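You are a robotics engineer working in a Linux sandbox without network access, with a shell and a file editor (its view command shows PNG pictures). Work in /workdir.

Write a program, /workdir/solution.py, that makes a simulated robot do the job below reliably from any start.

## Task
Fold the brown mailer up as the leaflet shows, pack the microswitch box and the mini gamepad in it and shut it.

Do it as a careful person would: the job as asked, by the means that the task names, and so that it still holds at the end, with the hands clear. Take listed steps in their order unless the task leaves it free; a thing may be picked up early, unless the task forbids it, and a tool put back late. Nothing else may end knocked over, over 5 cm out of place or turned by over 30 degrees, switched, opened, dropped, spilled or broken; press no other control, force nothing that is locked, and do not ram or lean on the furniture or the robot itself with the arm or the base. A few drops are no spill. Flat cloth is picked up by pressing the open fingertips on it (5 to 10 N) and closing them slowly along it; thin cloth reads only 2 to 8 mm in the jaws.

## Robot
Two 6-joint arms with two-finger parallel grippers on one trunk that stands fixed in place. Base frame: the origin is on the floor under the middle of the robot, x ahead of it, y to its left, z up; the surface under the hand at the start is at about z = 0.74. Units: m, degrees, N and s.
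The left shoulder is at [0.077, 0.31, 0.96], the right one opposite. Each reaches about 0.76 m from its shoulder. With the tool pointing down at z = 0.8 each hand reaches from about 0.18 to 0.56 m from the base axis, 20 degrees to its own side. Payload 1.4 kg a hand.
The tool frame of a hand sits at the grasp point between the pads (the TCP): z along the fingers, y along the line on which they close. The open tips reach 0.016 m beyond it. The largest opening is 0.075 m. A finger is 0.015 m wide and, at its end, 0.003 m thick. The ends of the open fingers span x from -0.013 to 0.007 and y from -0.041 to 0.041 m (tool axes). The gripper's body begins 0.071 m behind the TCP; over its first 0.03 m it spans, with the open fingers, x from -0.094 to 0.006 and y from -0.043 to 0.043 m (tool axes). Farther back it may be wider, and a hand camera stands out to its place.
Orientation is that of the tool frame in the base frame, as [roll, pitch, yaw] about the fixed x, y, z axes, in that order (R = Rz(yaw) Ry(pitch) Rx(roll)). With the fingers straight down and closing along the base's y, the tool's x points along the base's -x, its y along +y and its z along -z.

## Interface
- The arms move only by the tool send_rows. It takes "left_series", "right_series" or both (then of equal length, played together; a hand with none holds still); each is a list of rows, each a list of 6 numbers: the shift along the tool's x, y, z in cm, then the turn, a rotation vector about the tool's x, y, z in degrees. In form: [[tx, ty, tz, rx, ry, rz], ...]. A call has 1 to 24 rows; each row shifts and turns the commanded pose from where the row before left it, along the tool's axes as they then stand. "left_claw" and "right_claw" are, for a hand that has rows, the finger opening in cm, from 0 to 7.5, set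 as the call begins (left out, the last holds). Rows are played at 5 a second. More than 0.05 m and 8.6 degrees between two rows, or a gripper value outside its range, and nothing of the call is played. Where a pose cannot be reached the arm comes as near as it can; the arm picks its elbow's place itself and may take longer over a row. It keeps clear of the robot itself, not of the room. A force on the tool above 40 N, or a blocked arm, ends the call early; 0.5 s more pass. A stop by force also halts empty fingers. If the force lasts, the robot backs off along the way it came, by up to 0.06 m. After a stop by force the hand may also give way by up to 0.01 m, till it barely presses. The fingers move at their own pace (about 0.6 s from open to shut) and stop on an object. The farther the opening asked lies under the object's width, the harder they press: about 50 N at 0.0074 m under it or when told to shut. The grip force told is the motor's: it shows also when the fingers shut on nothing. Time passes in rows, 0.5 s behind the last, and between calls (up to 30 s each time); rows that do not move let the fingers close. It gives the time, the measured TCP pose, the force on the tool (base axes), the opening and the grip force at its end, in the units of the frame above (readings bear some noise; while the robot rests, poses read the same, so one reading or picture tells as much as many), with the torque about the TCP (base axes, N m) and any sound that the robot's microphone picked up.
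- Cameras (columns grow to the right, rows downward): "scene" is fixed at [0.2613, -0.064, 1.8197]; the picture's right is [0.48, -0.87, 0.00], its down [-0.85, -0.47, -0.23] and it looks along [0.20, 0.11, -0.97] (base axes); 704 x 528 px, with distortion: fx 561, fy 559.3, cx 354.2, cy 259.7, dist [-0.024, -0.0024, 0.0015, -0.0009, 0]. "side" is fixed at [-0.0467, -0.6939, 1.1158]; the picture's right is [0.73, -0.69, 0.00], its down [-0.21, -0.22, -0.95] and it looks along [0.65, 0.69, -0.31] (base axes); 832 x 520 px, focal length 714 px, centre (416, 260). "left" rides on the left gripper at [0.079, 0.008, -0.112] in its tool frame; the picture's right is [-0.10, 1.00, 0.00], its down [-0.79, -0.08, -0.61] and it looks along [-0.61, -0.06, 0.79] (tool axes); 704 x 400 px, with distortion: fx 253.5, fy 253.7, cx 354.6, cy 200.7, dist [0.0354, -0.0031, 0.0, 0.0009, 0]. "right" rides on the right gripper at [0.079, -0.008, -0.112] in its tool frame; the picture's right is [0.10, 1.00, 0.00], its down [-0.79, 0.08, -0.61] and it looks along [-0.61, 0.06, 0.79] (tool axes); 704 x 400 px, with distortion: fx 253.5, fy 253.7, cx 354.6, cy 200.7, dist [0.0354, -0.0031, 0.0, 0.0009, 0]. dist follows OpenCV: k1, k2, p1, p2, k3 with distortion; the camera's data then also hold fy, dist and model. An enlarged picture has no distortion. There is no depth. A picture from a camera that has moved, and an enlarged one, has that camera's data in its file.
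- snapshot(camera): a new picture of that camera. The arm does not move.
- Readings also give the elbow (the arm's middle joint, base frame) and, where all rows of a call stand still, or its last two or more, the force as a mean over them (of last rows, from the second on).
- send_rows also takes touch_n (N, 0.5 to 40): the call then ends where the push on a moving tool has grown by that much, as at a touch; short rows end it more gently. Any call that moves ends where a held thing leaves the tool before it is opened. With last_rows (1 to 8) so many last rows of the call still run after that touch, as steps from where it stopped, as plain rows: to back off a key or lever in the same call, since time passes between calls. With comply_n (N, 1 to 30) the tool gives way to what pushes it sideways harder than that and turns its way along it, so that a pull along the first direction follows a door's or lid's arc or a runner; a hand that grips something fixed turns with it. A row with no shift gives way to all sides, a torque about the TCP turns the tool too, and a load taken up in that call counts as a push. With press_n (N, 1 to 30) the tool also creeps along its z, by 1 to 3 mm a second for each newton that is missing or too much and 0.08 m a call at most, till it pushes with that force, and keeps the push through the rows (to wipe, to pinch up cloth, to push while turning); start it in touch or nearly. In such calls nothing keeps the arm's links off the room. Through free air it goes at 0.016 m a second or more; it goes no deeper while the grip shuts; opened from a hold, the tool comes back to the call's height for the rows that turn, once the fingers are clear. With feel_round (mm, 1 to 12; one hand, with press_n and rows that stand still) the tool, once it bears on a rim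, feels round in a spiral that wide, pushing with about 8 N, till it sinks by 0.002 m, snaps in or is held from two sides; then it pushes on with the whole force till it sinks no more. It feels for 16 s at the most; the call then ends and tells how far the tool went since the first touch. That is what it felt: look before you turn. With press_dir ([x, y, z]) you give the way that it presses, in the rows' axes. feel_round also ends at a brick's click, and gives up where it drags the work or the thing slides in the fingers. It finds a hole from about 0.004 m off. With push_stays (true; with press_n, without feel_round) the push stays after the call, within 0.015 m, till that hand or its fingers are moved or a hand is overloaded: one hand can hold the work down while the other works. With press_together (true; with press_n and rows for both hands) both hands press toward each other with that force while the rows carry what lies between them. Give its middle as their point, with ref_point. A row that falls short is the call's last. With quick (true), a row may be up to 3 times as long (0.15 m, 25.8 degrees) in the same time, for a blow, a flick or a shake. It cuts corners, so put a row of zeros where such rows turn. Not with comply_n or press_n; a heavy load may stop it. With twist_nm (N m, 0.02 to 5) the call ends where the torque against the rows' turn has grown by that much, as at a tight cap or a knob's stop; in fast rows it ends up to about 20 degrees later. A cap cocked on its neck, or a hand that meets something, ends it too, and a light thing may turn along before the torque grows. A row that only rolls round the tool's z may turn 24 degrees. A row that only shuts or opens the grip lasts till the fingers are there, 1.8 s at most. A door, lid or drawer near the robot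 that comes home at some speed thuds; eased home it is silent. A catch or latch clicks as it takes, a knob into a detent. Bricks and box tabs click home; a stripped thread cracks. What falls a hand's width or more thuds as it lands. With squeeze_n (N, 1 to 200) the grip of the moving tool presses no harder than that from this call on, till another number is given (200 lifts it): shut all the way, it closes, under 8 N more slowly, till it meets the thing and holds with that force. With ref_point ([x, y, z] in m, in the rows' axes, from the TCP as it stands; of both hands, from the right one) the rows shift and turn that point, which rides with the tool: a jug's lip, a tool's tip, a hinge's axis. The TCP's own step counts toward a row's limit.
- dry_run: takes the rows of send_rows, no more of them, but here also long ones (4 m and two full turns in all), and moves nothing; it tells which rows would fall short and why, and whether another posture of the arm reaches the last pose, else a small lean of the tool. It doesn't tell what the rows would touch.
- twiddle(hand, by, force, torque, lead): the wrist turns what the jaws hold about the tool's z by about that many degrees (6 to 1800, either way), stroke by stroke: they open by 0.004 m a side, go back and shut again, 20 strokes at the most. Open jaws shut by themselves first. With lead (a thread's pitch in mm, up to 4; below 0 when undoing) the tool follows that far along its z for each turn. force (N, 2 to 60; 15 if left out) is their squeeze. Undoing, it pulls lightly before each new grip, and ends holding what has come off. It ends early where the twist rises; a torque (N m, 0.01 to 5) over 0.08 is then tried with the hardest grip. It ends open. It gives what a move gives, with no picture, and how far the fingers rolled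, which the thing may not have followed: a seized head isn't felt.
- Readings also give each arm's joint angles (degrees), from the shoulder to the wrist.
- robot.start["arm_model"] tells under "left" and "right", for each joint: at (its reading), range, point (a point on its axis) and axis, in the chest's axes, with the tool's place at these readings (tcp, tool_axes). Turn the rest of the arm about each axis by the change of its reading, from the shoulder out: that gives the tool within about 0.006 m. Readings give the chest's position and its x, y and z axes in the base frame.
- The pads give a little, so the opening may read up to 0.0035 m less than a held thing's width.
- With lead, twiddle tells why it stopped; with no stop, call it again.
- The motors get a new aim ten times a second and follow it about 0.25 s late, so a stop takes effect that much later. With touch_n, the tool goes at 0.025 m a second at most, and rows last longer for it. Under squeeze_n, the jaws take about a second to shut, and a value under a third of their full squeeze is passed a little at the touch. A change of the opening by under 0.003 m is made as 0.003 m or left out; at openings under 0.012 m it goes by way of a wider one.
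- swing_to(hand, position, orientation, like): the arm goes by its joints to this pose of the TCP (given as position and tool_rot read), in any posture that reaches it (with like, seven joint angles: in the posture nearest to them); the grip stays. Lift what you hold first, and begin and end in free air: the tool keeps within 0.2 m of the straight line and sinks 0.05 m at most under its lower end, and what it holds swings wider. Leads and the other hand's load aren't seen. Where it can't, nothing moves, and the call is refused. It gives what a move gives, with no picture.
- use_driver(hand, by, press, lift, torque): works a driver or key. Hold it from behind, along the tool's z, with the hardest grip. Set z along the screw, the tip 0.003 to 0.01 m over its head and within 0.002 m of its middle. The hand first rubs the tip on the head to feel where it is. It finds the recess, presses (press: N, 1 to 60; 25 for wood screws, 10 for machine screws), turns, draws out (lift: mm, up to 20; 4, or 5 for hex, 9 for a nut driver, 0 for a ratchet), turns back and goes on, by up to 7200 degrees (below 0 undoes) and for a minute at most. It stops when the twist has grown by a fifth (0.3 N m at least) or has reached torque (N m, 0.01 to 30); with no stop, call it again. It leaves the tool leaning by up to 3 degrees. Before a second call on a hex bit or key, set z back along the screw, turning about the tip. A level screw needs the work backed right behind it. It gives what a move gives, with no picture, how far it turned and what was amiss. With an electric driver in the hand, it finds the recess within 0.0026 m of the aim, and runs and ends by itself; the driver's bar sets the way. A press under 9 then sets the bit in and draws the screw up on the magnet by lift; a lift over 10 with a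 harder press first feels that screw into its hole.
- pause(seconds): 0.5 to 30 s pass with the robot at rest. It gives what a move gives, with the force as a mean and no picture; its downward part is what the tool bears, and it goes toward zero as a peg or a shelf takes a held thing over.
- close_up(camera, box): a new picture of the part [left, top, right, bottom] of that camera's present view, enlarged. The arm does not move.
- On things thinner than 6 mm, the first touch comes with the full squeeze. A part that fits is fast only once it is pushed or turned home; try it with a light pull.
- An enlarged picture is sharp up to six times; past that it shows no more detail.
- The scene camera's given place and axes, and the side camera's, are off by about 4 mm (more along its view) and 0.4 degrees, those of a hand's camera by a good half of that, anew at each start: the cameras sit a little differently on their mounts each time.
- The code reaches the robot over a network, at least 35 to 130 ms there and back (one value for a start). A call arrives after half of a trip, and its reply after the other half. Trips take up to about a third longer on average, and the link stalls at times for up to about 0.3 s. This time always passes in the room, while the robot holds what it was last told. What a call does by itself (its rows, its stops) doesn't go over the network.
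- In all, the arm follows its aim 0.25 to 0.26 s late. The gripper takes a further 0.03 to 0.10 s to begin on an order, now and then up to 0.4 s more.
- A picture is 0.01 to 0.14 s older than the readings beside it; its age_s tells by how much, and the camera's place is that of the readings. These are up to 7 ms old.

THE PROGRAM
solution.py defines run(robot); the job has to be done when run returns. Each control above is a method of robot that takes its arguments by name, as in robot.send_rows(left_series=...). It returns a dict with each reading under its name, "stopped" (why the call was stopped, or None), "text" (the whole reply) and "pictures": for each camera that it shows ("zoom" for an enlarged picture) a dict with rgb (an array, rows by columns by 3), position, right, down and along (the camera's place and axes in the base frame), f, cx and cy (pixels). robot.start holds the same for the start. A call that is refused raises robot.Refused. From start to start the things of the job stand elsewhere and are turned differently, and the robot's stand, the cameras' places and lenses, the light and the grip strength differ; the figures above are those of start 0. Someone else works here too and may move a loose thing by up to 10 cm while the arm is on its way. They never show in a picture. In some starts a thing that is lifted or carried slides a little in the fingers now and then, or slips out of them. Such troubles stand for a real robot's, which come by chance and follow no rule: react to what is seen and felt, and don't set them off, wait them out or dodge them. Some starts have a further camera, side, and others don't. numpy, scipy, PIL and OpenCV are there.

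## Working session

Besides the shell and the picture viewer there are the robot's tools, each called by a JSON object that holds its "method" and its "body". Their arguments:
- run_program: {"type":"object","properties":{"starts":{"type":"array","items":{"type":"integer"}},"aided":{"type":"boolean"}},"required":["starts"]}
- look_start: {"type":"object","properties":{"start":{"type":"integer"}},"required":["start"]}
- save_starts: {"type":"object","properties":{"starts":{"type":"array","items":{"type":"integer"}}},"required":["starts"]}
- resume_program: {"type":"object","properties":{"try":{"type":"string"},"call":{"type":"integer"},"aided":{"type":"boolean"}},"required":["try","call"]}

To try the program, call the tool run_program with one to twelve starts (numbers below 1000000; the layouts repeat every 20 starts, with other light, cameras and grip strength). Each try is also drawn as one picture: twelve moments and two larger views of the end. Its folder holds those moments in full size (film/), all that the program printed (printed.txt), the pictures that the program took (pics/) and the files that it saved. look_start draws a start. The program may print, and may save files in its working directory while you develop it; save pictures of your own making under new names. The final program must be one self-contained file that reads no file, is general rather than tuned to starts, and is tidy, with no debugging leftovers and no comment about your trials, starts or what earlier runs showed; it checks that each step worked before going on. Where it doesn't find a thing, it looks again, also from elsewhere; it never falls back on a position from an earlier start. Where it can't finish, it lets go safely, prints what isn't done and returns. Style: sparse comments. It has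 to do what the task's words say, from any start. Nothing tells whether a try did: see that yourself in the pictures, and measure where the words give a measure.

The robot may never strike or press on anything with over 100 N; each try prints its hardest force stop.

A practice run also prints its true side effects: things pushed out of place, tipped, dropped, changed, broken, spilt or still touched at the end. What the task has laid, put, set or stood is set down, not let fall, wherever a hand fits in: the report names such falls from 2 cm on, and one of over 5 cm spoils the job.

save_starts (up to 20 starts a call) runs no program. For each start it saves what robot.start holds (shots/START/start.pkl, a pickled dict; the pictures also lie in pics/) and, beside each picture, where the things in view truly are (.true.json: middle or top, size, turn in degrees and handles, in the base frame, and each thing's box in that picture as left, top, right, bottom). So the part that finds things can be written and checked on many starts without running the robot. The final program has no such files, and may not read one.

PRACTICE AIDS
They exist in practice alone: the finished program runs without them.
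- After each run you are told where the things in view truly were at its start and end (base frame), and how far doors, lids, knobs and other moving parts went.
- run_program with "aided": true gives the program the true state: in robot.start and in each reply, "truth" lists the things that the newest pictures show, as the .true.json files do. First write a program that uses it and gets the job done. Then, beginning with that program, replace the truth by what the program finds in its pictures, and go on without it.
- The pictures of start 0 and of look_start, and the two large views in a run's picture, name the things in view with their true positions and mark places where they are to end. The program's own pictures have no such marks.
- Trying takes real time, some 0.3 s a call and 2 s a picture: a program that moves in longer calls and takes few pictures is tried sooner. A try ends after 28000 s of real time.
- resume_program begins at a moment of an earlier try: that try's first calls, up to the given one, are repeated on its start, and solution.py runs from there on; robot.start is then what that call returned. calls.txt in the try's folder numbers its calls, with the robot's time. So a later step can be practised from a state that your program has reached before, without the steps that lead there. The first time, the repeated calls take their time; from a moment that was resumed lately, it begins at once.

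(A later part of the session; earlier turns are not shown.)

```bash
cd /workdir && cat prog/5_job.py
```

```text
FRONT, REAR = np.array([0, -1, 0]), np.array([0, 1, 0])
FRONT_EDGE = Touch((36, -118, 0), tool(90, 0, 10), ZERO, jaw(tool(90, 0, 10), 30, FRONT))


def swing(x, R, at, angle, radius, inward=0, onward=0, z=0):
    """A touch on the base and front wall while they are tipped up about the back crease."""
    c, s = polar(angle)
    force = np.array([0, inward * c + onward * s, onward * c - inward * s])
    return Touch(np.array([x, BACK - radius * c, z + radius * s]), R, force, at)


def under_edge(angle, *force):
    R = tool(90, 79, 30)
    return swing(38, R, jaw(R, 9, REAR, 0, 3), angle, 162, *force)


class Job(Hands):
    def __init__(self, robot):
        super().__init__(robot)
        self.edge, self.sides, self.cleared, self.packed = None, {}, set(), set()

    def find_blank(self):
        for lookout in LOOKOUTS:
            self.station(HANDS, *lookout)
            for name in ('scene', *HANDS):
                score, pose = spot_blank(self.rig.picture(name))
                if score > .6:
                    return pose
        raise Failed('the mailer is not to be seen')

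    def survey(self):
        """Find the flat blank, and calibrate arms and cameras on its outline."""
        rig, pose = self.rig, self.find_blank()
        views = [rig.raw_picture('scene', placed(pose, (0, 70, 0)), 520)]
        for x, y, z, heading, toward, lean in ((325, 230, 884, 30, 0, 0), (305, 190, 866, 10, 45, 30),
                                               (385, 260, 847, 50, 90, 35), (445, 280, 885, 100, 90, 15),
                                               (425, 180, 865, 130, 20, 20)):
            rig.move({h: [rig.arms[h].command(np.array([x, -s * y, z]),
                                              about_z(SQUARE) @ tool(s * heading, s * toward, lean))] * 2
                      for h, s in SIDE.items()})
            views += [rig.raw_picture(h) for h in HANDS]
        self.station(HANDS)
        self.pose = calibrate(rig, views, pose)

    def drag(self, goal):
        """Slide the blank toward `goal` under two fingertips, which trail their wrists so as not to jam."""
        rig = self.rig
        goal = np.array([*goal[:2], self.pose[2] + np.clip(wrap(goal[2] - self.pose[2]), -45, 45)])
        ahead = max(375, self.edge + 100) - (self.pose[0] + goal[0]) / 2
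        row = 80 if self.angle('base') > 3 else np.clip(80 * round(ahead / 80), -80, 80)
        spots = {h: np.array([s * 108, row, 4]) for h, s in SIDE.items()}
        ways = {h: unit(placed(goal, spot) - placed(self.pose, spot)) for h, spot in spots.items()}

        def reach(hand, point, force=ZERO):
            R = turn(np.cross(ways[hand], [0, 0, -13])) @ about_z(SQUARE) @ tool(SIDE[hand] * 40, SIDE[hand] * 90, 12)
            return rig.arms[hand].command(point, R, force)

        rig.move({h: [reach(h, placed(self.pose, spots[h] + [0, 0, z])) for z in (100, 12)] for h in HANDS},
                 claws=dict.fromkeys(HANDS, 0))
        rig.move({h: [reach(h, placed(self.pose, spots[h]), (0, 0, -7))] for h in HANDS}, 4)
        self.loaded = set(HANDS)
        for _ in range(6):
            miss = goal - self.pose
            stop = self.pose + miss / max(1, *abs(miss) / (45, 45, 15))
            to = {h: placed(stop, self.tip(h)) for h in HANDS}
            log('   slip',*[self.tip(h)-spots[h] for h in HANDS])
            if (np.all(abs(miss) < (3, 8, 2.5)) or max((to[h] - rig.tip(h)) @ ways[h] for h in HANDS) < 2
                    or max(abs(self.tip(h) - spots[h]).max() for h in HANDS) > 20):
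                break
            pull = {h: 3 * unit(to[h] - rig.tip(h)) for h in HANDS}
            for _ in range(4):
                rig.move({h: [reach(h, to[h], pull[h] - [0, 0, 7])] for h in HANDS}, 8)
                gaps = {h: (to[h] - rig.tip(h)) * [1, 1, 0] for h in HANDS}
                log('   tips',*gaps.values(),[rig.last[h+'_ft_force'] for h in HANDS])
                if max(gaps[h] @ ways[h] for h in HANDS) < 2:
                    break
                pull = {h: pull[h] + np.clip(.25 * gaps[h], -2, 2) for h in HANDS}
            self.pose = stop
            self.look()
        for z, step in ((0, 6), (90, 30)):
            rig.move({h: [reach(h, rig.tip(h) + [0, 0, z])] for h in HANDS}, step)
        self.rest(*HANDS)
        self.look()

    def lift_edge(self, push):
        """Take the front edge up by the friction of one finger pad, which leaves the back crease a little bent."""
        edge, R, at = FRONT_EDGE, FRONT_EDGE.R, FRONT_EDGE.at
        self.fly('right', edge.beside(0, -2, 40), edge.beside(0, 0, 10))
        self.go('right', edge.pushing(0, 0, -3), step=4)
        z = self.tip('right', at)[2]
        self.go('right', edge.beside(0, 10, z).pushing(0, 5, -2), step=4)
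        radius = BACK - self.tip('right', at)[1]
        self.go('right', *[swing(36, R, at, a, radius, push, onward, z)
                           for a, onward in ((0, -1), (10, 1.5), (20, 2.2), (28, 2.2), (36, 2.2))])
        self.angles.update(base=32, front=6)
        self.look('base')
        lifted = self.angle('base') > 18
        if lifted:
            self.go('right', *[swing(36, R, at, a, radius, inward, onward, z)
                               for a, inward, onward in ((30, 5, 1), (20, 2, 0), (20, -3, 0))], step=15)
        self.angles.update(base=6 * lifted, front=0)
        return lifted

    def tip_base(self, pushes):
        """Pin the back wall, and tip the base up until it stays clear of the table."""
        self.lay_square()
        self.fly('right', FRONT_EDGE.beside(0, 0, 70), claw=30)
        pin = self.press('left', (-18, 100), tool(-90, -85, 38), (1, -2, -15), 66)
        if self.angle('base') > 4 or self.lift_edge(next(pushes)):
            start = self.angle('base')
            self.fly('right', under_edge(start + 16).beside(0, -18, 0), claw=0)
            self.fly('right', under_edge(start).beside(0, -8, 0), step=12)
            self.go('right', *[under_edge(a, 4.5, min(2.2, (a - start) / 10)) for a in np.linspace(start, 75, 7)], step=12)
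            self.go('right', *[under_edge(a, 2, 1) for a in (65, 50, 40)], under_edge(35).beside(0, -40, 0), step=15)
            self.angles['base'] = 29
        self.rest('right')
        self.fly('left', pin, pin.beside(0, 0, 70), pin.beside(-150, -40, 130), step=20)
        self.rest('left')
        self.look('base')

    def crease_back(self):
        """Pin the lid and lay the base right over, so that the back crease comes to rest near square."""
        R, pin = tool(90, 60, 30), Touch((-40, 243, 4), tool(-90, -80, 38))
        edge, face = jaw(R, 9, REAR, 0, 3), jaw(R, 4, REAR)
        self.insist(lambda: self.command('left', pin.beside(0, 8, 35).pushing(0, -1, -12)).margin > 20,
                    self.drag, (max(340, self.edge + 62), 0, SQUARE + 7), hinges=('base',), tries=4)
        self.fly('left', pin.beside(-110, -73, 126))
        pin = self.press('left', pin.point[:2], pin.R, (0, -1, -12), 35)
        start = self.angle('base')
        self.fly('right', swing(45, R, edge, start, 162).beside(20, -20, 40), claw=0)
        self.go('right', swing(45, R, edge, start, 162).beside(0, -10, 0),
                *[swing(45, R, edge, a, 162, 3, a / 35) for a in (40, 50, 65, 80) if a > start], step=12)
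        self.go('right', *[swing(45, R, face, a, r, 0, force) for a, r, force in
                           ((92, 146, 2.4), (105, 140, 2.4), (115, 122, 2.9), (124, 100, 3.5), (132, 88, 4))], step=12)
        self.go('right', *[swing(45, R, face, a, 88, -2, force) for a, force in ((138, 5), (143, 7))])
        self.rig.wait(8)
        clear = swing(45, R, face, 65, 150)
        self.go('right', *[swing(45, R, face, a, r, 0, force) for a, r, force in
                           ((135, 88, 4), (122, 105, 2), (110, 130, 1), (95, 146, .5), (80, 146, 0))],
                clear, clear.beside(60, -25, 20), step=15)
        self.fly('left', pin, pin.beside(0, 0, 30), pin.beside(-150, -70, 150), pin.beside(-200, -220, 170), step=20)
        self.rest(*HANDS)
        self.angles['base'] = 80
        self.look('base')

    def stand_walls(self):
        """Pinch the front wall and bring the base down: the front wall folds up and the back wall rises."""
        start, R = self.angle('base'), tool(-90, -90, 36)

        def grasp(radius, angle, beyond=0):
            Q = about_x(90 - angle)
            return Touch(swing(-40, R, TIP, angle, radius, z=1.5).point + Q @ [0, 0, beyond], Q @ R)

        def lowered(angle):
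            Q = about_x((90 - start) * angle / start)
            return Touch(grasp(103, angle).point + Q @ [0, 0, 24], Q @ R, np.array([0, 0, -6]))

        self.fly('left', grasp(205, start).beside(-110, -10, 0), grasp(205, start), grasp(175, start), claw=45)
        self.fly('left', grasp(127, start), step=20)
        self.pinch('left')
        self.go('left', *[lowered(a) for a in np.linspace(start, 0, 9)[1:]], step=10)
        self.angles.update(base=0, front=89, back=start - 11)
        self.attach('left', R)
        self.bear_down(13)
        self.look('back')

    def slide(self, goal):
        """Slide the held mailer along the table."""
        start, touch = self.pose, self.hold.pushing(0, 0, -2)
        way = [self.command(self.holder, touch, start + u * (np.array(goal) - start)) for u in (0, .25, .5, .75, 1, 1)]
        self.rig.move({self.holder: way}, 15, 4)
        self.follow()

    def hold_front(self, hand):
        """Take the mailer by its front wall and keep that upright, then free the other hand."""
        s, lean = SIDE[hand], 0 if self.holder else max(0, 86 - self.angle('front'))
        upright = Touch((s * 40, -50, 34), tool(s * 90, s * 90, 36))
        touch = upright.leaning_out(-BACK, lean)
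        self.fly(hand, *[upright.beside(s * x, 0, z).leaning_out(-BACK, lean) for x, z in ((50, 56), (20, 36))], touch, claw=35)
        self.pinch(hand)
        if lean > 5:
            self.go(hand, *[upright.leaning_out(-BACK, a).pushing(0, 0, -10) for a in np.linspace(lean, 0, 4)])
        self.go(hand, Touch(self.tip(hand), upright.R).pushing(0, 0, -13), step=6)
        if self.holder:
            self.let_go()
        self.attach(hand, upright.R)
        self.angles['front'] = 89
        self.look()

    def held_by(self, hand):
        self.insist(lambda: self.holder == hand, self.hold_front, hand, hinges=('front',))

    def fold_flap(self, hand, name, touch, top, approach, leave):
        """Push an ear or a wing round well past square, as the card springs about half way back."""
        self.held_by(OTHER[hand])
        s, start = SIDE[hand], self.angle(name)
        first = touch(start, 0)
        normal = fold({**self.angles, name: start})[name][0][:, 2]
        first = first.beside(*(-11 * normal))
        self.fly(hand, *[first.beside(s * x, y, z) for x, y, z in approach], first, claw=0)
        for angles in np.array_split(np.linspace(start, top, 9), 4):
            self.go(hand, *[touch(a, 1) for a in angles], trim=.3)
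        self.fly(hand, *[touch(a, 0) for a in np.linspace(top - 20, .38 * top, 5)], step=15)
        self.fly(hand, *[touch(.38 * top, 0).beside(s * x, y, z) for x, y, z in leave])
        self.rest(hand)
        self.angles[name] = .54 * top
        self.look(name)

    def fold_back_ear(self, hand):
        s, name = SIDE[hand], f'{hand} back ear'
        table = ((0, -30, 60, 58, 40, self.angle('back')), (45, -30, 60, 58, 36, 86), (90, -15, 40, 52, 33, 86),
                 (125, 0, 15, 50, 33, 78), (160, 0, 0, 55, 33, 64), (180, 0, 0, 55, 33, 58))

        def touch(angle, share):
            heading, toward, lean, radius, back = blend(table, angle)
            return contact(name, {'back': back, name: angle}, (s * (EAR_X + radius), BACK + 22),
                           tool(s * heading, s * toward, lean), 45 * share)

        self.fold_flap(hand, name, touch, 176, ((45, 0, 70), (35, 0, 5)), ((30, 0, 20), (60, -30, 70)))

    def fold_front_ear(self, hand):
        s, name = SIDE[hand], f'{hand} front ear'

        def touch(angle, share):
            R = about_x(np.interp(angle, (110, 170), (0, -18))) @ tool(s * 90, s * 90, 40)
            return contact(name, {'front': 90, name: angle}, (s * (EAR_X + 34), -BACK - 28), R, 45 * share)

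        self.fold_flap(hand, name, touch, 172, ((20, 0, 70),), ((30, -10, 10), (80, 0, 40)))

    def draw_back_up(self, hand):
        """Pinch a back ear and turn it down, which stands the back wall up; it then springs back only a little."""
        s, name = SIDE[hand], f'{hand} back ear'
        ear = min(self.angle(name), 90)

        def touch(back):
            point = on(name, {'back': back, name: ear}, (s * (EAR_X + 24), BACK + 35))
            return Touch(point, about_x(back - 90) @ about_z(s * (90 - ear)) @ tool(0, 0, 45))

        first = touch(self.angle('back'))
        self.fly(hand, first.beside(*(-85 * first.R[:, 2])), first.beside(*(-45 * first.R[:, 2])), claw=26)
        self.fly(hand, first, step=15)
        self.pinch(hand)
        self.go(hand, *[touch(a) for a in np.linspace(self.angle('back'), 101, 5)], step=6)
        self.rig.wait(10)
        self.rig.grip(hand, 18)

    def pinch_ears(self, hand):
        """Take both ears of one side in one grip, so that one hand keeps the front and back walls upright.

        The front wall is leaned out as far as the back wall sags; both rise as the grip goes down to the floor.
        """
        holder, y, extra = OTHER[hand], 6, 1.5
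        self.held_by(holder)
        self.draw_back_up(hand)
        for _ in range(5):
            self.look('back')
            seat, drop = Touch((SIDE[hand] * (EAR_X + 1), y, 6), tool(0, 0, 32)), 89 - self.angle('back') + extra
            first, hold = seat.leaning_out(BACK, drop), self.hold.pushing(0, 0, -10)
            self.go(holder, hold.leaning_out(-BACK, 1.1 * drop), step=6)
            self.go(hand, first.beside(0, 0, 10), first, trim=.7)
            self.go(hand, first, trim=.5)
            self.go(hand, first)
            self.pinch(hand)
            shares = (.75, .5, .25, 0, 0)
            self.together({hand: [seat.leaning_out(BACK, u * drop).pushing(0, 0, -14 * min(1, 1.5 - u)) for u in shares],
                           holder: [hold.leaning_out(-BACK, 1.1 * u * drop - 1) for u in shares]}, 6)
            self.go(holder, self.hold, step=12)
            self.rig.grip(holder, 30)
            self.angles.update(front=88, back=88)
            self.look('front', 'back')
            front, back = self.angle('front'), self.angle('back')
            if front > 85 and 85.5 < back < 91.5:
                self.let_go()
                return self.attach(hand, seat.R)
            y, extra = (y - 2.5, extra) if front <= 85 else (y + (back < 84) * 2, extra + np.clip(88.5 - back, -2, 2))
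            self.go(hand, seat)
            self.rig.grip(hand, 18)
            self.fly(hand, seat.beside(0, 0, 16), step=10)
            self.pinch(holder)
            self.bear_down(10)
            self.angles.update(front=89, back=81)
< truncated lines 282-356 >
...een[:2] - pose[:2], wrap(seen[2] - pose[2], 180)]
            pose = pose + step
            if np.abs(step).max() < 15:
                break
        rig.move({hand: [over(40, flip)]})
        rig.move({hand: [over(4, flip)] * 2}, 12)
        height = rig.tip(hand)[2] - TABLE
        if height > 11:
            raise Failed(f'the fingers came down on the {thing.name}')
        rig.grip(hand, 0, squeeze_n=20)
        rig.grip(hand, 0)
        self.check_grip(hand, thing)
        return hand, about_z(pose[2] + flip) @ DOWN, height

    def check_grip(self, hand, thing):
        if abs(self.rig.width(hand) - thing.size[1]) > 6:
            raise Failed(f'the {thing.name} is not in the {hand} hand')

    def put_aside(self, thing):
        """Move a thing that lies in the hands' way to the nearest free spot farther out."""
        rig, pose = self.rig, self.find(thing)
        self.sides[thing] = 'left' if pose[1] > 0 else 'right'
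        if abs(pose[1]) < 305:
            plan = plan_points(0)[..., :2]
            distance = np.linalg.norm(plan - pose[:2], axis=2)
            free = bare_table([rig.picture(name) for name in ('scene', *HANDS)]) | (distance < 75)
            room = cv2.distanceTransform(cv2.medianBlur(free.astype('u1'), 5), cv2.DIST_L2, 3) * CELL
            aside = (plan[..., 1] * np.sign(pose[1]) > 330) & (abs(plan[..., 0] - 400) < 110)
            spot = plan[aside][(distance + 10 * np.maximum(80 - room, 0))[aside].argmin()]
            hand, R, height = self.pick(thing)
            here = rig.tip(hand)[:2]
            way = [rig.arms[hand].command(np.array([*at, TABLE + z]), R)
                   for at, z in ((here, 18), (spot, 18), (spot, height - 1), (spot, 110))]
            for command, step in zip(way, (8, 20, 6)):
                rig.move({hand: [command]}, step)
            self.check_grip(hand, thing)
            rig.grip(hand, 75, squeeze_n=200)
            rig.move({hand: way[3:]})
            self.station([hand])
        self.cleared.add(thing)

    def turn_tray(self, yaw):
        if np.any(abs(self.pose - (400, 0, yaw)) > (25, 25, 7)):
            if not self.holder:
                self.held_by('left')
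            self.slide((400, 0, yaw))
            self.bear_down(10)
            self.look()

    def pack(self, thing, floor):
        """Turn the tray toward the thing's side, and set the thing down in its middle on what lies `floor` high."""
        rig = self.rig
        self.turn_tray(SQUARE - SIDE[self.sides[thing]] * 28)
        if self.holder:
            self.let_go()
        hand, R, height = self.pick(thing)
        s, here = SIDE[hand], rig.tip(hand)[:2]
        lifts = [rig.arms[hand].command(np.array([*here, TABLE + z]), R) for z in (20, 80, 100, 130, 160, 180)]
        rig.move({hand: lifts[:1]}, 10)
        self.look()
        self.check_grip(hand, thing)
        rig.move({hand: [lift for lift in lifts if lift.margin > 2][-1:]}, 20)
        spot = Touch((s * 4, 1, floor + height), tool(s * 90, 0, 4))
        over = Touch((s * 4, -1, 72), spot.R)
        self.fly(hand, over.beside(s * 220, -8, 108), over.beside(s * 120, -18, 103), over.beside(s * 30, -18, 38),
                 over.beside(0, -1, 8))
        self.go(hand, over, step=12, trim=.7)
        self.go(hand, spot.beside(0, 0, 14), step=10)
        self.go(hand, spot.beside(0, 0, 3), spot.pushing(0, 0, -2), step=5)
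        self.go(hand, spot, spot, claw=thing.size[1] + 7)
        self.go(hand, spot.beside(0, 0, 25), over.beside(0, -2, 13), step=12)
        views = [rig.picture(hand)]
        self.fly(hand, over.beside(s * 40, -18, 28), over.beside(s * 130, -28, 28))
        rig.grip(hand, 35, squeeze_n=200)
        self.rest(hand)
        for cam in views + self.look():
            score, pose = spot_thing(cam, thing, floor)
            x, y, _ = (placed(pose, ZERO) - placed(self.pose, ZERO)) @ about_z(self.pose[2])
            log('packed?',cam.name,'%.2f %.0f %.0f'%(score,x,y))
            if score > .3 and abs(x) < 45 and abs(y) < 28:
                self.packed.add(thing)

    def fold_wing(self, hand):
        s, name = SIDE[hand], f'{hand} wing'
        table = ((0, -30, 60, 58), (45, -30, 60, 58), (90, -15, 40, 52), (125, 0, 20, 55), (160, 0, 20, 60))

        def touch(angle, share):
            heading, toward, lean = blend(table, angle)
            return contact(name, {'back': 90, name: angle}, (s * (WING_X + 36), 170),
                           tool(s * heading, s * toward, lean), 75 * share)

        self.fold_flap(hand, name, touch, 178, ((70, -30, 20), (35, 2, 5)), ((30, 0, 10), (60, -50, 10)))

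    def lower_lid(self):
        """Lead the lid down by its tuck until the wings are inside; it springs back to a slope."""
        if self.holder:
            self.let_go()
            self.look('lid')
        start, R = self.angle('lid'), tool(90, 90, 25)

        def held(lid, force=0, spot=(25, 236)):
            return Touch(on('tuck', {'back': 90, 'lid': lid}, spot), about_x(lid) @ R).pushing(0, 0, -force)

        def under_jaw(lid, width):
            Q = about_x(48) @ R
            return Touch(on('tuck', {'back': 90, 'lid': lid}, (25, 236), 0), Q, np.array([0, 0, -2]), jaw(Q, width, REAR))

        first = held(start)
        self.fly('right', first.beside(120, -30, 10), first.beside(70, -5, 45), held(start, 0, (45, 280)), claw=36)
        self.fly('right', first, step=15)
        self.pinch('right')
        self.go('right', *[held(lid, 3) for lid in np.linspace(start, 48, 7)])
        for lid, width in ((50, 12), (54, 22), (60, 32)):
            self.go('right', *[under_jaw(lid, width)] * 2, step=12, claw=width)
        self.go('right', under_jaw(70, 32), under_jaw(82, 32))
        self.go('right', under_jaw(66, 32), under_jaw(50, 32), step=12)
        clear = under_jaw(50, 32).beside(*(-48 * under_jaw(50, 32).R[:, 2]))
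        self.fly('right', clear, clear.beside(80, 0, 10), step=15)
        self.angles['lid'] = 46
        self.rest('right')
        self.look('lid', 'tuck')

    def backstop(self, force=0):
        return Touch(np.array([0, 56, 46]), about_x(-18) @ tool(-90, -90, 46)).pushing(0, -force, -.3 * force)

    def against_backstop(self, touches, step=8, trim=0):
        """The right hand works on the tuck, touch by touch if trimmed, while the left holds against it."""
        for way in [[touch] for touch in touches] if trim else [touches]:
            self.together({'right': way, 'left': [self.backstop(max(0, .8 * touch.force[1])) for touch in way]}, step, trim)

    def set_backstop(self):
        stop = self.backstop()
        self.fly('left', stop.beside(-130, 20, 70), stop.beside(-20, 18, 15), stop.beside(0, 10, 0), claw=0)
        self.go('left', stop, step=5)

    def clear_backstop(self):
        stop = self.backstop()
        self.fly('left', stop.beside(0, 14, 0), stop.beside(-40, 18, 20), stop.beside(-140, 15, 80), step=20)
        self.rest('left')

    @staticmethod
    def tuck_face(lid, tuck, moment=0, reach=42):
        R = about_x(np.interp(lid + tuck, (90, 170), (20, 35))) @ tool(90, 90, 38)
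        return contact('tuck', {'back': 90, 'lid': lid, 'tuck': tuck}, (-3, LID_END + reach), R, moment)

    @staticmethod
    def tuck_edge(lid, tuck, lean=0, force=0):
        point, R = on('tuck', {'back': 90, 'lid': lid, 'tuck': tuck}, (0, TUCK_END)), about_x(lean) @ tool(90, 90, 38)
        return Touch(point, R, force * unit([0, BACK, 62] - point), jaw(R, 12.5, REAR, -9, -6))

    def bend_tuck(self):
        """Start the tuck's crease over the edge of the front wall."""
        face = self.tuck_face
        first = face(self.angle('lid') - 4, self.angle('tuck'))
        self.set_backstop()
        self.fly('right', first.beside(60, -20, 30), first.beside(0, 0, 8), claw=0)
        self.against_backstop([face(60, 0, 30), face(75, 0, 50), face(87, 3, 60)], 12)
        self.against_backstop([face(86, 20, 250), face(86, 40, 300), face(86, 50, 300)])
        self.against_backstop([face(80, 35), face(65, 28), face(52, 24)], 12)
        self.fly('right', face(52, 24).beside(0, -30, 8))
        self.leave_tuck(lid=54, tuck=22)

    def leave_tuck(self, **expected):
        self.rest('right')
        self.clear_backstop()
        self.angles.update(expected)
        self.look('lid', 'tuck')

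    def crease_tuck(self):
        """Push the tuck's free edge toward the lid's hinge, which folds it without shutting the lid."""
        lid, tuck, edge = self.angle('lid'), self.angle('tuck'), self.tuck_edge
        first = edge(lid, tuck)
        self.set_backstop()
        self.fly('right', first.beside(60, -25, 20), first.beside(0, -15, 0), claw=0)
        self.against_backstop([edge(np.interp(a, (tuck, 100), (lid, 47)), a, np.interp(a, (50, 120), (-3, 10)),
                                    np.interp(a - tuck, (0, 12, 25, 90), (1, 5, 7, 5)))
                               for a in (tuck + 2, 35, 46, 57, 68, 78, 88, 97, 106, 114) if a > tuck], trim=.6)
        self.bias.update(dict.fromkeys(HANDS, ZERO))
        self.against_backstop([edge(47, 95, 5, 1.5), edge(50, 62, 5)])
        self.fly('right', edge(50, 62, 5).beside(0, -14, 0), edge(50, 62, 5).beside(60, -25, 20))
        self.leave_tuck(lid=49, tuck=60)

    def shut(self):
        """With the jaws open, one fingertip keeps the tuck folded in while the other presses the lid down."""
        lid, tuck, width, R = self.angle('lid'), self.angle('tuck'), 41, about_x(20) @ tool(90, 90, 28)
        near, far = jaw(R, width, FRONT, 5), jaw(R, width, REAR, 5)

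        def on_tuck(lid, angle, reach=32):
            angles = {'back': 90, 'lid': lid, 'tuck': angle}
            force = fold(angles)['tuck'][0][:, 2] * 2.2 * max(0, angle - tuck) / reach
            return Touch(on('tuck', angles, (0, LID_END + reach), 0), R, force, near)

        def on_both(lid, angle):
            Q, t = fold({'back': 90, 'lid': lid})['lid']
            reaches = np.arange(20., 46)
            touches = [on_tuck(lid, angle, reach) for reach in reaches]
            touch = min(touches, key=lambda touch: abs((touch.point + R @ (far - near) - t) @ Q[:, 2]))
            return touch.pushing(*touch.force + Q[:, 2] * (lid - 48) / 8)

        def on_lid(lid, force):
            return Touch(on('lid', {'back': 90, 'lid': lid}, (0, 186), 0), R, np.array([0, 0, -force]), far)

        first = on_tuck(lid, tuck)
        self.set_backstop()
        self.fly('right', first.beside(80, -10, 45), first.beside(0, 0, 25), claw=width)
        self.go('right', first.beside(0, -3, 8), trim=.8)
        self.against_backstop([on_tuck(*state) for state in np.linspace((lid, tuck + 5), (52, 108), 4)]
                              + [on_both(*state) for state in ((54, 112), (58, 112), (62, 111), (66, 108), (70, 104))], trim=.6)
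        self.bias.update(dict.fromkeys(HANDS, ZERO))
        self.together({'right': [on_lid(*row) for row in ((72, 3), (78, 3), (84, 4), (90, 6), (90, 12))],
                       'left': [self.backstop().beside(0, 6, 0)]}, 6)
        self.rig.wait(3)
        self.fly('right', on_lid(90, 0), on_lid(90, 0).beside(20, -10, 70), on_lid(90, 0).beside(140, -10, 90), step=15)
        self.leave_tuck(lid=90, tuck=90)

    def lay_square(self):
        """Bring the flat blank square before the robot, on the table and just far enough off to get at its front edge."""
        def handy(pose, spare):
            way = FRONT_EDGE.beside(0, -2, 40), FRONT_EDGE.pushing(0, 0, -3), under_edge(6).beside(0, -8, 0)
            return pose[0] - spare > self.edge + 125 and self.rig.can(
                'right', *[self.command('right', touch, np.subtract(pose, (spare, 0, 0))) for touch in way])

        def square():
            return np.all(abs(self.pose - (x + 5, 0, SQUARE)) < (15, 20, 6)) and handy(self.pose, 2)

        if self.angle('base') < 14:
            self.rig.grip('right', 30)
            x = next((x for x in range(326, 460, 3) if handy((x, 0, SQUARE), 6)), 460)
            self.insist(square, self.drag, (x, 0, SQUARE), tries=6)

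    def prepare(self):
        for retries in (2, 1, 0):
            try:
                self.survey()
                break
            except Failed:
                if not retries:
                    raise
        self.look()
        self.edge = table_edge([self.rig.picture(name) for name in ('scene', *HANDS)], self.pose)
        for thing in (SWITCH, PAD):
            self.insist(lambda: thing in self.cleared, self.put_aside, thing)

    def raise_walls(self):
        self.bring('base', 18, self.tip_base, cycle((7, 6, 9, 8, 5, 10)), tries=8)
        self.bring('base', 75, self.crease_back)
        self.bring('back', 45, self.stand_walls, also=('base', 'front'))
        self.held_by('left')
        self.slide((420, 0, SQUARE))
        self.bear_down(13)
        self.look('back')

    def fold_ears(self):
        for hand in HANDS[::-1]:
            self.bring(f'{hand} back ear', 80, self.fold_back_ear, hand)
            self.bring(f'{hand} front ear', 80, self.fold_front_ear, hand)

    def roll_side(self, hand):
        if self.angle(f'{OTHER[hand]} outer') > 78:
            self.held_by(OTHER[hand])
        else:
            self.insist(lambda: self.holder == OTHER[hand], self.pinch_ears, OTHER[hand], hinges=('front', 'back'))
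        self.roll(hand)
        self.seat(hand)

    def roll_sides(self):
        for hand in HANDS[::-1]:
            self.bring(f'{hand} outer', 78, self.roll_side, hand)
        self.angles.update(front=89.5, back=89.5)

    def pack_both(self):
        for thing, floor in ((SWITCH, 3), (PAD, 20)):
            self.insist(lambda: thing in self.packed, self.pack, thing, floor, tries=4)

    def fold_wings(self):
        self.turn_tray(SQUARE)
        for hand in HANDS[::-1]:
            self.bring(f'{hand} wing', 76, self.fold_wing, hand)

    def tuck_in(self):
        if self.angle('tuck') < 12:
            self.bend_tuck()
        self.crease_tuck()
        if self.angle('tuck') > 42:
            self.shut()

    def close(self):
        self.bring('lid', 28, self.lower_lid)
        self.insist(lambda: self.angle('lid') > 84, self.tuck_in, hinges=('lid', 'tuck'), tries=4)
        self.station(HANDS)

    def give_up(self):
        try:
            self.back_off()
            if self.holder:
                self.let_go()
        except Failed:
            pass


STAGES = {'finding the things': Job.prepare, 'raising the front and back walls': Job.raise_walls,
          'folding in the ears': Job.fold_ears, 'rolling the side walls': Job.roll_sides, 'packing': Job.pack_both,
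          'folding the wings': Job.fold_wings, 'shutting the lid': Job.close}


def run(robot):
    job = Job(robot)
    for k, stage in enumerate(STAGES.values()):
        try:
            stage(job)
        except Failed as reason:
            job.give_up()
            print(f'Stopped, as {reason}. Not done: {", ".join(list(STAGES)[k:])}.')
            return
    print('The mailer is folded, packed and shut.')
```

```bash
cd /workdir && sed -n 278,360p prog/5_job.py
```

```text
            self.fly(hand, seat.beside(0, 0, 16), step=10)
            self.pinch(holder)
            self.bear_down(10)
            self.angles.update(front=89, back=81)
        raise Failed('the front and back walls could not be held upright')

    def roll(self, hand):
        """Raise a side wall and roll it over the ears, ending with the jaws astride it."""
        s, holder = SIDE[hand], self.holder
        outer, top, inner = (f'{hand} {name}' for name in ('outer', 'top', 'inner'))

        def leaning(aside, ahead):
            return turn([0, s * aside, 0]) @ tool(0, 0, ahead)

        def touch(raised, rolled, reach, aside, ahead, width, force, y=-12):
            t = contact(inner, {outer: raised, top: rolled / 2, inner: rolled / 2}, (s * (INNER_X + reach), y),
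                        leaning(aside, ahead), 1, width, np.array([-s, 0, 0]))
            return t.pushing(*force * unit(t.force))

        low = Touch((s * 235, -30, 15), leaning(52, 0))
        self.fly(hand, low.beside(0, 0, 45), low, claw=0)
        self.go(holder, self.hold.pushing(0, 0, -4), self.hold.beside(0, 0, 42), step=10)
        self.go(hand, low.beside(-s * 38, 0, 0))
        self.go(hand, *[touch(a, 0, 44, 48, 0, 0, 1.5, -30) for a in (12, 20)])
        self.go(holder, self.hold.pushing(0, 0, -4), self.hold.pushing(0, 0, -16), step=10)
        self.go(hand, *[touch(a, 0, 44, 48, a / 3, 0, 1.8, a / 4 - 30) for a in (25, 35, 45, 60)], step=10)
        self.angles.update({outer: 55, top: 8, inner: 7})
        self.look(outer)
        if self.angle(outer) < 30:
            self.angles.update({top: 0, inner: 0})
            raise Failed(f'the {hand} side wall slipped off the finger')
        self.go(hand, touch(68, 0, 28, 42, 24, 0, 2), touch(72, 0, 15, 35, 28, 0, 2), step=10)
        self.rig.grip(hand, 45)
        for stage in (((88, 8, 30, 33, 3), (90, 25, 34, 30, 4), (90, 45, 36, 25, 4)),
                      ((90, 70, 38, 22, 5), (90, 90, 38, 20, 5)), ((90, 105, 38, 15, 5), (90, 120, 38, 10, 5))):
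            self.go(hand, *[touch(*row[:4], 30, 45, row[4]) for row in stage])
        wall = Touch((s * 85, -12, 22), leaning(0, 30))
        self.go(hand, *[wall.beside(-s * 17, 0, z).pushing(0, 0, -2) for z in (13, 0)])
        self.go(hand, *[wall.beside(-s * 10, 0, 0)] * 2, claw=30)

    def seat(self, hand):
        """Squeeze the rolled wall and tip the grip inward, so that the inner pad draws the tab down into its slot."""
        s, clicks = SIDE[hand], self.rig.clicks
        wall = Touch((s * 85, -7, 30), tool(0, 0, 42), ZERO, np.array([0, 0, 5.]))
        self.go(hand, wall.beside(-s * 10, 0, 0))
        for push in (13, 18, 10):
            self.go(hand, *[wall.pushing(0, 0, -2)] * 3, step=4, claw=8)
            for tilt in (0, 5, 10, 13, 17):
                if tilt < 15 or self.rig.clicks == clicks:
                    tilted = Touch(self.tip(hand, wall.at), turn([0, -s * tilt, 0]) @ wall.R, ZERO, wall.at)
                    self.go(hand, tilted.pushing(0, 0, -push))
            self.go(hand, wall, step=12)
            self.go(hand, wall, wall, claw=30)
            if self.rig.clicks > clicks:
                break
        else:
            self.rig.grip(hand, 60)
        self.fly(hand, wall.beside(0, -12, 58), wall.beside(s * 95, -12, 78), step=20)
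        self.rest(hand)
        rolled = {f'{hand} outer': 90, f'{hand} top': 81, f'{hand} inner': 98}
        self.angles.update(rolled)
        self.look(f'{hand} outer', 'back')
        if self.angle(f'{hand} outer') > 78:
            self.angles.update({**rolled, f'{hand} front ear': 90, f'{hand} back ear': 90})

    def pick(self, thing):
        """Grip a thing across its width with the hand on its side; returns that hand, its turn and its tip's height."""
        rig, pose = self.rig, self.find(thing)
        hand = self.sides[thing] = 'left' if pose[1] > 0 else 'right'

        def over(z, flip):
            return rig.arms[hand].command(np.array([*pose[:2], TABLE + z]), about_z(pose[2] + flip) @ DOWN)

        for _ in range(3):
            flip = max((0, 180), key=lambda flip: over(100, flip).margin)
            rig.move({hand: [over(110, flip)] * 2}, claws={hand: 75}, squeeze_n=200)
            score, seen = spot_thing(rig.picture(hand), thing)
            seen = seen if score > SURE else self.find(thing)
            step = np.r_[seen[:2] - pose[:2], wrap(seen[2] - pose[2], 180)]
            pose = pose + step
            if np.abs(step).max() < 15:
                break
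        rig.move({hand: [over(40, flip)]})
```

```bash
cd /workdir && cat prog/1_rig.py prog/2_model.py
```

```text
"""Fold the mailer, pack the microswitch box and the gamepad in it, and shut it.

Units are mm, degrees and N. The mailer's frame lies on the table under the middle of
its base, with x to the right and y toward the lid; its pose is (x, y, yaw).
"""
import re
from collections import namedtuple
from contextlib import suppress
from itertools import cycle

import cv2
import numpy as np
from scipy.optimize import least_squares
from scipy.spatial.transform import Rotation

TABLE = 740
SQUARE = -90
HANDS = ('left', 'right')
SIDE = {'left': -1, 'right': 1}
OTHER = {'left': 'right', 'right': 'left'}
TIP = np.array([0., 0, 16])
ZERO = np.zeros(3)
DOWN = np.diag([-1., 1, -1])
CELL = 2
PLAN_X, PLAN_Y = np.arange(100., 720, CELL), np.arange(-620., 620, CELL)

Command = namedtuple('Command', 'position R margin')


class Failed(Exception):
    pass


def turn(vector):
    """Rotation matrix of a rotation vector."""
    return cv2.Rodrigues(np.radians(np.asarray(vector, float)))[0]


def turn_of(R):
    return Rotation.from_matrix(R).as_rotvec(degrees=True)


def about_x(angle):
    return turn([angle, 0, 0])


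def about_z(angle):
    return turn([0, 0, angle])


def polar(angle):
    return np.array([np.cos(np.radians(angle)), np.sin(np.radians(angle))])


def bearing(vector):
    return np.degrees(np.arctan2(vector[1], vector[0]))


def wrap(angle, period=360):
    return (angle + period / 2) % period - period / 2


def unit(vector):
    return vector / (np.linalg.norm(vector, axis=-1, keepdims=True) + 1e-9)


def ramp(value, low, high):
    return np.clip((value - low) / (high - low), 0, 1)


def sample(image, uv):
    uv = np.asarray(uv, 'f4')
    return cv2.remap(image, uv[..., 0].copy(), uv[..., 1].copy(), cv2.INTER_LINEAR, borderMode=cv2.BORDER_REPLICATE)


def plan_points(height):
    """A grid over the table, with x down its rows."""
    return np.dstack(np.meshgrid(PLAN_X, PLAN_Y, [TABLE + height], indexing='ij'))


def tool(heading, toward=0, lean=0):
    """Fingers down, gripper body toward `heading`, tips leaning toward `toward` (degrees left of +y)."""
    way = about_z(toward) @ [0, 1, 0]
    return turn(np.cross([0, 0, -1], way) * lean) @ about_z(heading + 90) @ DOWN


def jaw(R, width, side, x=0, z=16):
    """A point of the tool on that finger which lies toward `side`."""
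    return np.array([x, np.sign(R[:, 1] @ side) * width / 2, z])


class Arm:
    """Kinematics of one arm, and how its true pose differs from its readings."""
    JOINTS = [0, 1, 3, 4, 5, 6]
    # degrees per N m: what the servos yield, and what bends beyond the encoders
    SERVO = np.degrees(1 / np.array([80, 80, 80, 11, 11, 11.]))
    FLEX = np.array([.04, .04, .04, .8, .9, .6])
    MOST_STRAIN = 9.5
    # joint offsets, camera mount (shift, turn), arm mount (shift, turn)
    SPREAD = np.repeat([1, 3, 2, .25, 1.5, .6], 3)

    def __init__(self, model, chest):
        self.at, self.limits, points, axes = (np.array(model[key], float)[self.JOINTS]
                                              for key in ('at', 'range', 'point', 'axis'))
        self.points, self.axes = 1e3 * (points + chest), unit(axes)
        self.tcp = 1e3 * (np.array(model['tcp']) + chest)
        u, _, v = np.linalg.svd(np.array(model['tool_axes']).T)
        self.R = u @ v
        self.error = np.zeros(18)

    def forward(self, q):
        R, t, points, axes = np.eye(3), ZERO, [], []
        for point, axis, angle in zip(self.points, self.axes, q - self.at):
            points.append(R @ point + t)
            axes.append(R @ axis)
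            Q = turn(axis * angle)
            R, t = R @ Q, t + R @ (point - Q @ point)
        return R @ self.tcp + t, R @ self.R, np.array(points), np.array(axes)

    def inverse(self, p, R):
        """Joint angles for a pose, and their distance from the limits (negative if out of reach)."""
        side = -np.sign(self.points[0, 1])
        swing = bearing(p - 190 * R[:, 2] - self.points[0])
        roll = wrap(swing - bearing(-R[:, 0]))
        q = np.array([side * swing, 35, 90, 40, 90, np.clip(side * roll, -100, 100)])
        for _ in range(40):
            a, A, points, axes = self.forward(q)
            miss = np.r_[p - a, 200 * np.radians(turn_of(R @ A.T))]
            if np.linalg.norm(miss) < .1:
                return q, np.abs(q[:, None] - self.limits).min()
            J = np.vstack([np.cross(axes, a - points).T, 200 * axes.T])
            step = np.degrees(np.linalg.solve(J.T @ J + 20 * np.eye(6), J.T @ miss))
            q = np.clip(q + step * min(1, 25 / np.abs(step).max()), *self.limits.T)
        return q, -np.linalg.norm(miss)

    def sag(self, q):
        p, R, points, axes = self.forward(q)
        weights = [(1, 10, points[2]), (2, 10, points[2:4].mean(0)), (3, 4.5, points[4]),
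                   (4, 4, points[5]), (5, 7, p - R @ [20, 0, 130])]
        torque = sum(-w * np.cross(axes, at - points)[:, 2] * (np.arange(6) <= k) for k, w, at in weights)
        return self.FLEX * (torque / 1e3 - [0, 9, 5, .3, 0, 0])

    def true_pose(self, q, error=None, sag=None):
        e = self.error if error is None else error
        p, R = self.forward(q + e[:6] + (self.sag(q) if sag is None else sag))[:2]
        Q = turn(e[15:])
        return self.points[0] + Q @ (p - self.points[0]) + e[12:15], Q @ R

    def command(self, point, R, force=ZERO, at=TIP):
        """The pose to command so that the tool's point `at` truly lies on `point` and pushes with `force`."""
        Q = turn(self.error[15:]).T
        point = self.points[0] + Q @ (point - self.error[12:15] - self.points[0])
        q, margin = self.inverse(point - Q @ R @ at, Q @ R)
        _, _, points, axes = self.forward(q)
        strain = np.cross(axes, point - points) @ force / 1e3 * (self.SERVO + self.FLEX)
        q = q - self.error[:6] - self.sag(q) + strain * min(1, self.MOST_STRAIN / (np.abs(strain).max() + 1e-9))
        if margin >= 0:
            margin = min((q - self.limits[:, 0]).min(), (self.limits[:, 1] - q).min())
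        return Command(*self.forward(q)[:2], margin)


class Camera:
    """One picture, with the lens and the pose that it was taken with."""

    def __init__(self, name, data):
        self.name, self.rgb = name, np.asarray(data['rgb'])
        self.position = 1e3 * np.array(data['position'], float)
        self.axes = np.column_stack([data['right'], data['down'], data['along']])
        self.focal = np.array([data['f'], data.get('fy') or data['f']])
        self.centre = np.array([data['cx'], data['cy']])
        self.dist = np.zeros(5) if data.get('dist') is None else np.array(data['dist'], float)
        self.size = np.array(self.rgb.shape[1::-1])

    def table_colour(self):
        points = plan_points(0)[100:240:3, 85:-85:3]
        colours = sample(self.rgb, self.project(points))[self.sees(points)].astype(float)
        colours = colours[colours.sum(1) > .6 * np.percentile(colours.sum(1), 70)]
        warmth = (colours[:, 0] - colours[:, 2]) / colours.sum(1)
        return np.median(colours[warmth <= np.median(warmth)], 0)

    def classify(self, table):
        """Sort the pixels by their colour relative to the table's."""
        r, g, b = cv2.split(cv2.GaussianBlur((self.rgb / table).astype('f4'), (0, 0), .7))
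        total = r + g + b + .2
        self.light, self.brown = np.log(total / 3.2), (r - b) / total
        self.yellow, self.blue = ramp((g - b) / total, .16, .21), ramp(self.brown, -.04, -.09)
        warm = ramp(self.brown, .06, .11)
        self.card, self.dark = warm * (1 - self.yellow), (1 - warm) * ramp(self.light, -.6, -.85)

    def posed(self, position, axes):
        other = Camera.__new__(Camera)
        other.__dict__.update(self.__dict__, position=position, axes=axes)
        return other

    def nudged(self, error):
        return self.posed(self.position + error[:3], turn(error[3:]) @ self.axes)

    def depth(self, points):
        return (points - self.position) @ self.axes[:, 2]

    def sees(self, points):
        uv = self.project(points)
        return (self.depth(points) > 30) & (uv > 3).all(-1) & (uv < self.size - 4).all(-1)

    def project(self, points):
        d = (points - self.position) @ self.axes
        x, y = (np.clip(d[..., k] / np.maximum(d[..., 2], 1), -3, 3) for k in (0, 1))
        k1, k2, p1, p2, k3 = self.dist
        r = np.minimum(x * x + y * y, 4)
        bent = [x * k + 2 * p1 * x * y + p2 * (r + 2 * x * x), y * k + p1 * (r + 2 * y * y) + 2 * p2 * x * y]
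        return np.stack(bent, -1) * self.focal + self.centre


class Rig:
    """The robot, with moves and pictures in true coordinates."""

    def __init__(self, robot):
        self.robot = robot
        self.last = robot.start
        chest = np.array(self.last['chest position'])
        self.arms = {h: Arm(self.last['arm_model'][h], chest) for h in HANDS}
        self.aim = {h: self.reading(h) for h in HANDS}
        self.scene = Camera('scene', self.last['pictures']['scene'])
        self.scene_error = np.zeros(6)
        self.table_colours = {}
        self.clicks = 0

    def reading(self, hand):
        R = Rotation.from_euler('xyz', self.last[hand + '_tool_rot'], degrees=True).as_matrix()
        return Command(1e3 * np.array(self.last[hand + '_position']), R, 0)

    def joints(self, hand):
        return np.array(self.last[hand + '_joint angles'], float)[Arm.JOINTS]

    def bent_joints(self, hand):
        q = self.joints(hand)
        strain = np.clip(self.arms[hand].inverse(*self.aim[hand][:2])[0] - q, -15, 15)
        return q - strain * Arm.FLEX / Arm.SERVO

    def pose(self, hand):
        return self.arms[hand].true_pose(self.bent_joints(hand))

    def tip(self, hand, at=TIP):
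        p, R = self.pose(hand)
        return p + R @ at

    def width(self, hand):
        return 1e3 * self.last[hand + '_width']

    def rows(self, ways, step, swing):
        """Rows for each hand, and for each row the number of the waypoint that it leads to."""
        rows, leads_to = {h: [] for h in ways}, []
        now = {h: self.aim[h] for h in ways}
        for i in range(max(map(len, ways.values()))):
            goal = {h: way[min(i, len(way) - 1)] for h, way in ways.items()}
            shift = {h: goal[h].position - now[h].position for h in ways}
            spin = {h: turn_of(now[h].R.T @ goal[h].R) for h in ways}
            n = max(max(np.linalg.norm(shift[h]) / step, np.linalg.norm(spin[h]) / swing) for h in ways)
            n = max(1, int(np.ceil(n)))
            for h in ways:
                for k in range(n):
                    R = now[h].R @ turn(spin[h] * k / n)
                    rows[h].append([float(v) for v in (*(R.T @ shift[h] / n / 10), *(spin[h] / n))])
            leads_to += [i] * n
            now = goal
        return rows, leads_to

    def move(self, ways, step=35, swing=8, claws=None, **options):
        """Play each hand's list of commands, all hands together."""
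        for hand, way in ways.items():
            if any(command.margin < 0 for command in way):
                raise Failed(f'the {hand} hand cannot reach its place')
        rows, leads_to = self.rows(ways, step, swing)
        options.update({h + '_claw': mm / 10 for h, mm in (claws or {}).items()})
        for i in range(0, len(leads_to), 24):
            try:
                self.last = self.robot.send_rows(**{h + '_series': r[i:i + 24] for h, r in rows.items()}, **options)
            except self.robot.Refused as refusal:
                raise Failed(f'a move was refused: {refusal}')
            text = self.last['text']
            self.clicks += len(re.findall('heard:.*click', text))
            if self.last['stopped'] or 'out of reach' in text:
                self.aim.update({h: self.reading(h) for h in ways})
                lost = re.search(r'row (\d+).*left the tool', text)
                if not lost:
                    raise Failed('an arm was stopped on its way')
                done = leads_to[min(i + int(lost.group(1)), len(leads_to)) - 1]
                return self.move({h: way[min(done, len(way) - 1):] for h, way in ways.items()}, step, swing)
        self.aim.update({h: way[-1] for h, way in ways.items()})

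    def can(self, hand, *way):
        rows = {hand + '_series': self.rows({hand: way}, np.inf, np.inf)[0][hand]}
        return all(command.margin >= 0 for command in way) and 'fall short' not in self.robot.dry_run(**rows)['text']

    def settle(self, hand):
        """Command a hand to where it is, which ends its push and makes its aim known again."""
        self.aim[hand] = self.reading(hand)
        with suppress(self.robot.Refused):
            self.last = self.robot.swing_to(hand=hand, position=self.last[hand + '_position'],
                                            orientation=self.last[hand + '_tool_rot'], like=self.last[hand + '_joint angles'])

    def grip(self, hand, width, **options):
        self.move({hand: [self.aim[hand]] * 2}, claws={hand: width}, **options)

    def wait(self, seconds):
        self.last = self.robot.pause(seconds=seconds)

    def raw_picture(self, name, centre=None, span=None):
        """A camera's picture as reported; of the scene camera, enlarged to `span` around `centre` if given."""
        if centre is None:
            cam = Camera(name, self.robot.snapshot(camera=name)['pictures'][name])
        else:
            size = self.scene.size
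            half = size / 2 * min(1, span * self.scene.focal[0] / self.scene.depth(centre) / size[1])
            middle = np.clip(self.scene.project(centre), half, size - half)
            box = [int(v) for v in (*(middle - half), *(middle + half))]
            cam = Camera(name, self.robot.close_up(camera=name, box=box)['pictures']['zoom'])
        if name in HANDS:
            p, R, _ = self.reading(name)
            cam.mount = R.T @ (cam.position - p), R.T @ cam.axes
            cam.joints = self.bent_joints(name)
            cam.sag = self.arms[name].sag(cam.joints)
        if name not in self.table_colours:
            self.table_colours[name] = cam.table_colour()
        cam.classify(self.table_colours[name])
        return cam

    def corrected(self, cam, error=None):
        if cam.name not in HANDS:
            return cam.nudged(self.scene_error if error is None else error)
        arm = self.arms[cam.name]
        e = arm.error if error is None else error
        p, R = arm.true_pose(cam.joints, e, cam.sag)
        return cam.posed(p + R @ (cam.mount[0] + e[6:9]), R @ turn(e[9:12]) @ cam.mount[1])

    def picture(self, name, centre=None, span=None):
        return self.corrected(self.raw_picture(name, centre, span))
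def arc(x, y, radius, angles):
    return [tuple((x, y) + radius * polar(a)) for a in angles]


def mirrored(half):
    return half + [(-x, y) for x, y in half[::-1]]


Panel = namedtuple('Panel', 'parent pivot axis outline')
BACK, WALL_TOP, LID_END, TUCK_END = 51.5, 110.6, 209.8, 263.5
EAR_X, WING_X, INNER_X = 84.8, 76.7, 154.1


def blank():
    """The die-cut blank. Base and back wall both hinge on the table, as either may be the one that lies flat."""
    panels = {
        'base': (None, (0, BACK), (-1, 0), mirrored([(88.2, -BACK), (88.2, BACK)])),
        'front': ('base', (0, -BACK), (-1, 0),
                  mirrored(arc(0, -WALL_TOP, 11, (70, 35, 0)) + [(85.5, -WALL_TOP), (85.5, -BACK)])),
        'back': (None, (0, BACK), (1, 0), mirrored([(85.5, BACK), (85.5, WALL_TOP)])),
        'lid': ('back', (0, WALL_TOP), (1, 0), mirrored([(78, WALL_TOP), (78, LID_END)])),
        'tuck': ('lid', (0, LID_END), (1, 0), mirrored([(72, LID_END)] + arc(50, TUCK_END - 22, 22, (0, 30, 60, 90))))}
    ear = [(EAR_X, 55), (128.5, 55), (132.5, 59), (132.5, 93.5), (108, 107.5), (EAR_X, 107.5)]
    wing = [(WING_X, 113), (90, 116), (104, 126), (127, 156), (127, 187), (78, 203.5), (WING_X, 203.5)]
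    inner = [(INNER_X, 48.5), (211.5, 46), (211.5, 8), (214, 8)]
    for side, s in SIDE.items():
        for name, parent, outline in (
                ('front ear', 'front', [(x, -y) for x, y in ear]),
                ('back ear', 'back', ear),
                ('wing', 'lid', wing),
                ('outer', 'base', [(88.2, -53), (147.4, -53), (147.4, 53), (88.2, 53)]),
                ('top', f'{side} outer', [(147.4, -48.5), (INNER_X, -48.5), (INNER_X, 48.5), (147.4, 48.5)]),
                ('inner', f'{side} top', inner + [(x, -y) for x, y in inner[::-1]])):
            panels[f'{side} {name}'] = parent, (s * outline[0][0], 0), (0, -s), [(s * x, y) for x, y in outline]
    return {name: Panel(parent, np.array([*pivot, 1.5]), np.array([*axis, 0.]), np.array(outline, 'f4'))
            for name, (parent, pivot, axis, outline) in panels.items()}


PANELS = blank()


def fold(angles):
    """Each panel's turn and shift from the flat blank, for these hinge angles."""
    frames = {None: (np.eye(3), ZERO)}
    for name, panel in PANELS.items():
        Q, (R, t) = turn(panel.axis * angles.get(name, 0)), frames[panel.parent]
        frames[name] = R @ Q, t + R @ (panel.pivot - Q @ panel.pivot)
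    return frames


def on(name, angles, spot, z=1.5):
    R, t = fold(angles)[name]
    return R @ [*spot, z] + t


def placed(pose, points):
    return np.asarray(points, float) @ about_z(pose[2]).T + [pose[0], pose[1], TABLE]


class Touch(namedtuple('Touch', 'point R force at', defaults=(ZERO, TIP))):
    """The tool's point `at` on `point` of the mailer's frame, turned to R and pushing with `force`."""

    def beside(self, *shift):
        return Touch(np.add(self.point, shift), self.R, ZERO, self.at)

    def pushing(self, *force):
        return self._replace(force=np.array(force, float))

    def leaning_out(self, crease, angle):
        """The same hold on a wall that leans outward from its crease at y = `crease`."""
        Q, pivot = about_x(-np.sign(crease) * angle), np.array([0, crease, 1.5])
        return self._replace(point=pivot + Q @ (self.point - pivot), R=Q @ self.R)


def finger_skin():
    points = []
    for z in np.arange(16, -62, -2.):
        edge = np.interp(-z, [-16, 3, 22, 35, 48], [-6, -25, -45, -60, -94])
        thickness = np.interp(-z, [-16, 10, 45, 62], [2, 7, 23, 25])
        for x in np.linspace(edge, 6, int((6 - edge) / 3) + 2):
            points += [(x, 0, z), (x, thickness * np.interp(x, [-94, -40, 6], [.3, .8, 1]), z)]
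    return np.array(points)


FINGER = finger_skin()


def contact(name, angles, spot, R, moment=0, width=0, side=None):
    """Where the fingers, with their tip over `spot`, first meet a panel's outer face, and the push for a hinge moment."""
    panel, (Q, t) = PANELS[name], fold(angles)[name]
    signs = (1, -1) if side is None else (np.sign(R[:, 1] @ side),)
    skin = np.concatenate([(FINGER + [0, width / 2, 0]) * [1, s, 1] for s in signs])
    flat = (skin - TIP - [0, np.mean(signs) * width / 2, 0]) @ R.T @ Q + [*spot, 0]
    k = next(k for k in np.argsort(-flat[:, 2])
             if cv2.pointPolygonTest(panel.outline, flat[k, :2].tolist(), False) >= 0)
    lever = abs(np.cross(flat[k] - panel.pivot, panel.axis)[2])
    return Touch(Q @ [*flat[k, :2], 0] + t, R, Q[:, 2] * moment / max(lever, 15), skin[k])


def blend(table, u):
    """The row of a table for the value u of its first column."""
    first, *others = zip(*table)
    return [np.interp(u, first, column) for column in others]
```

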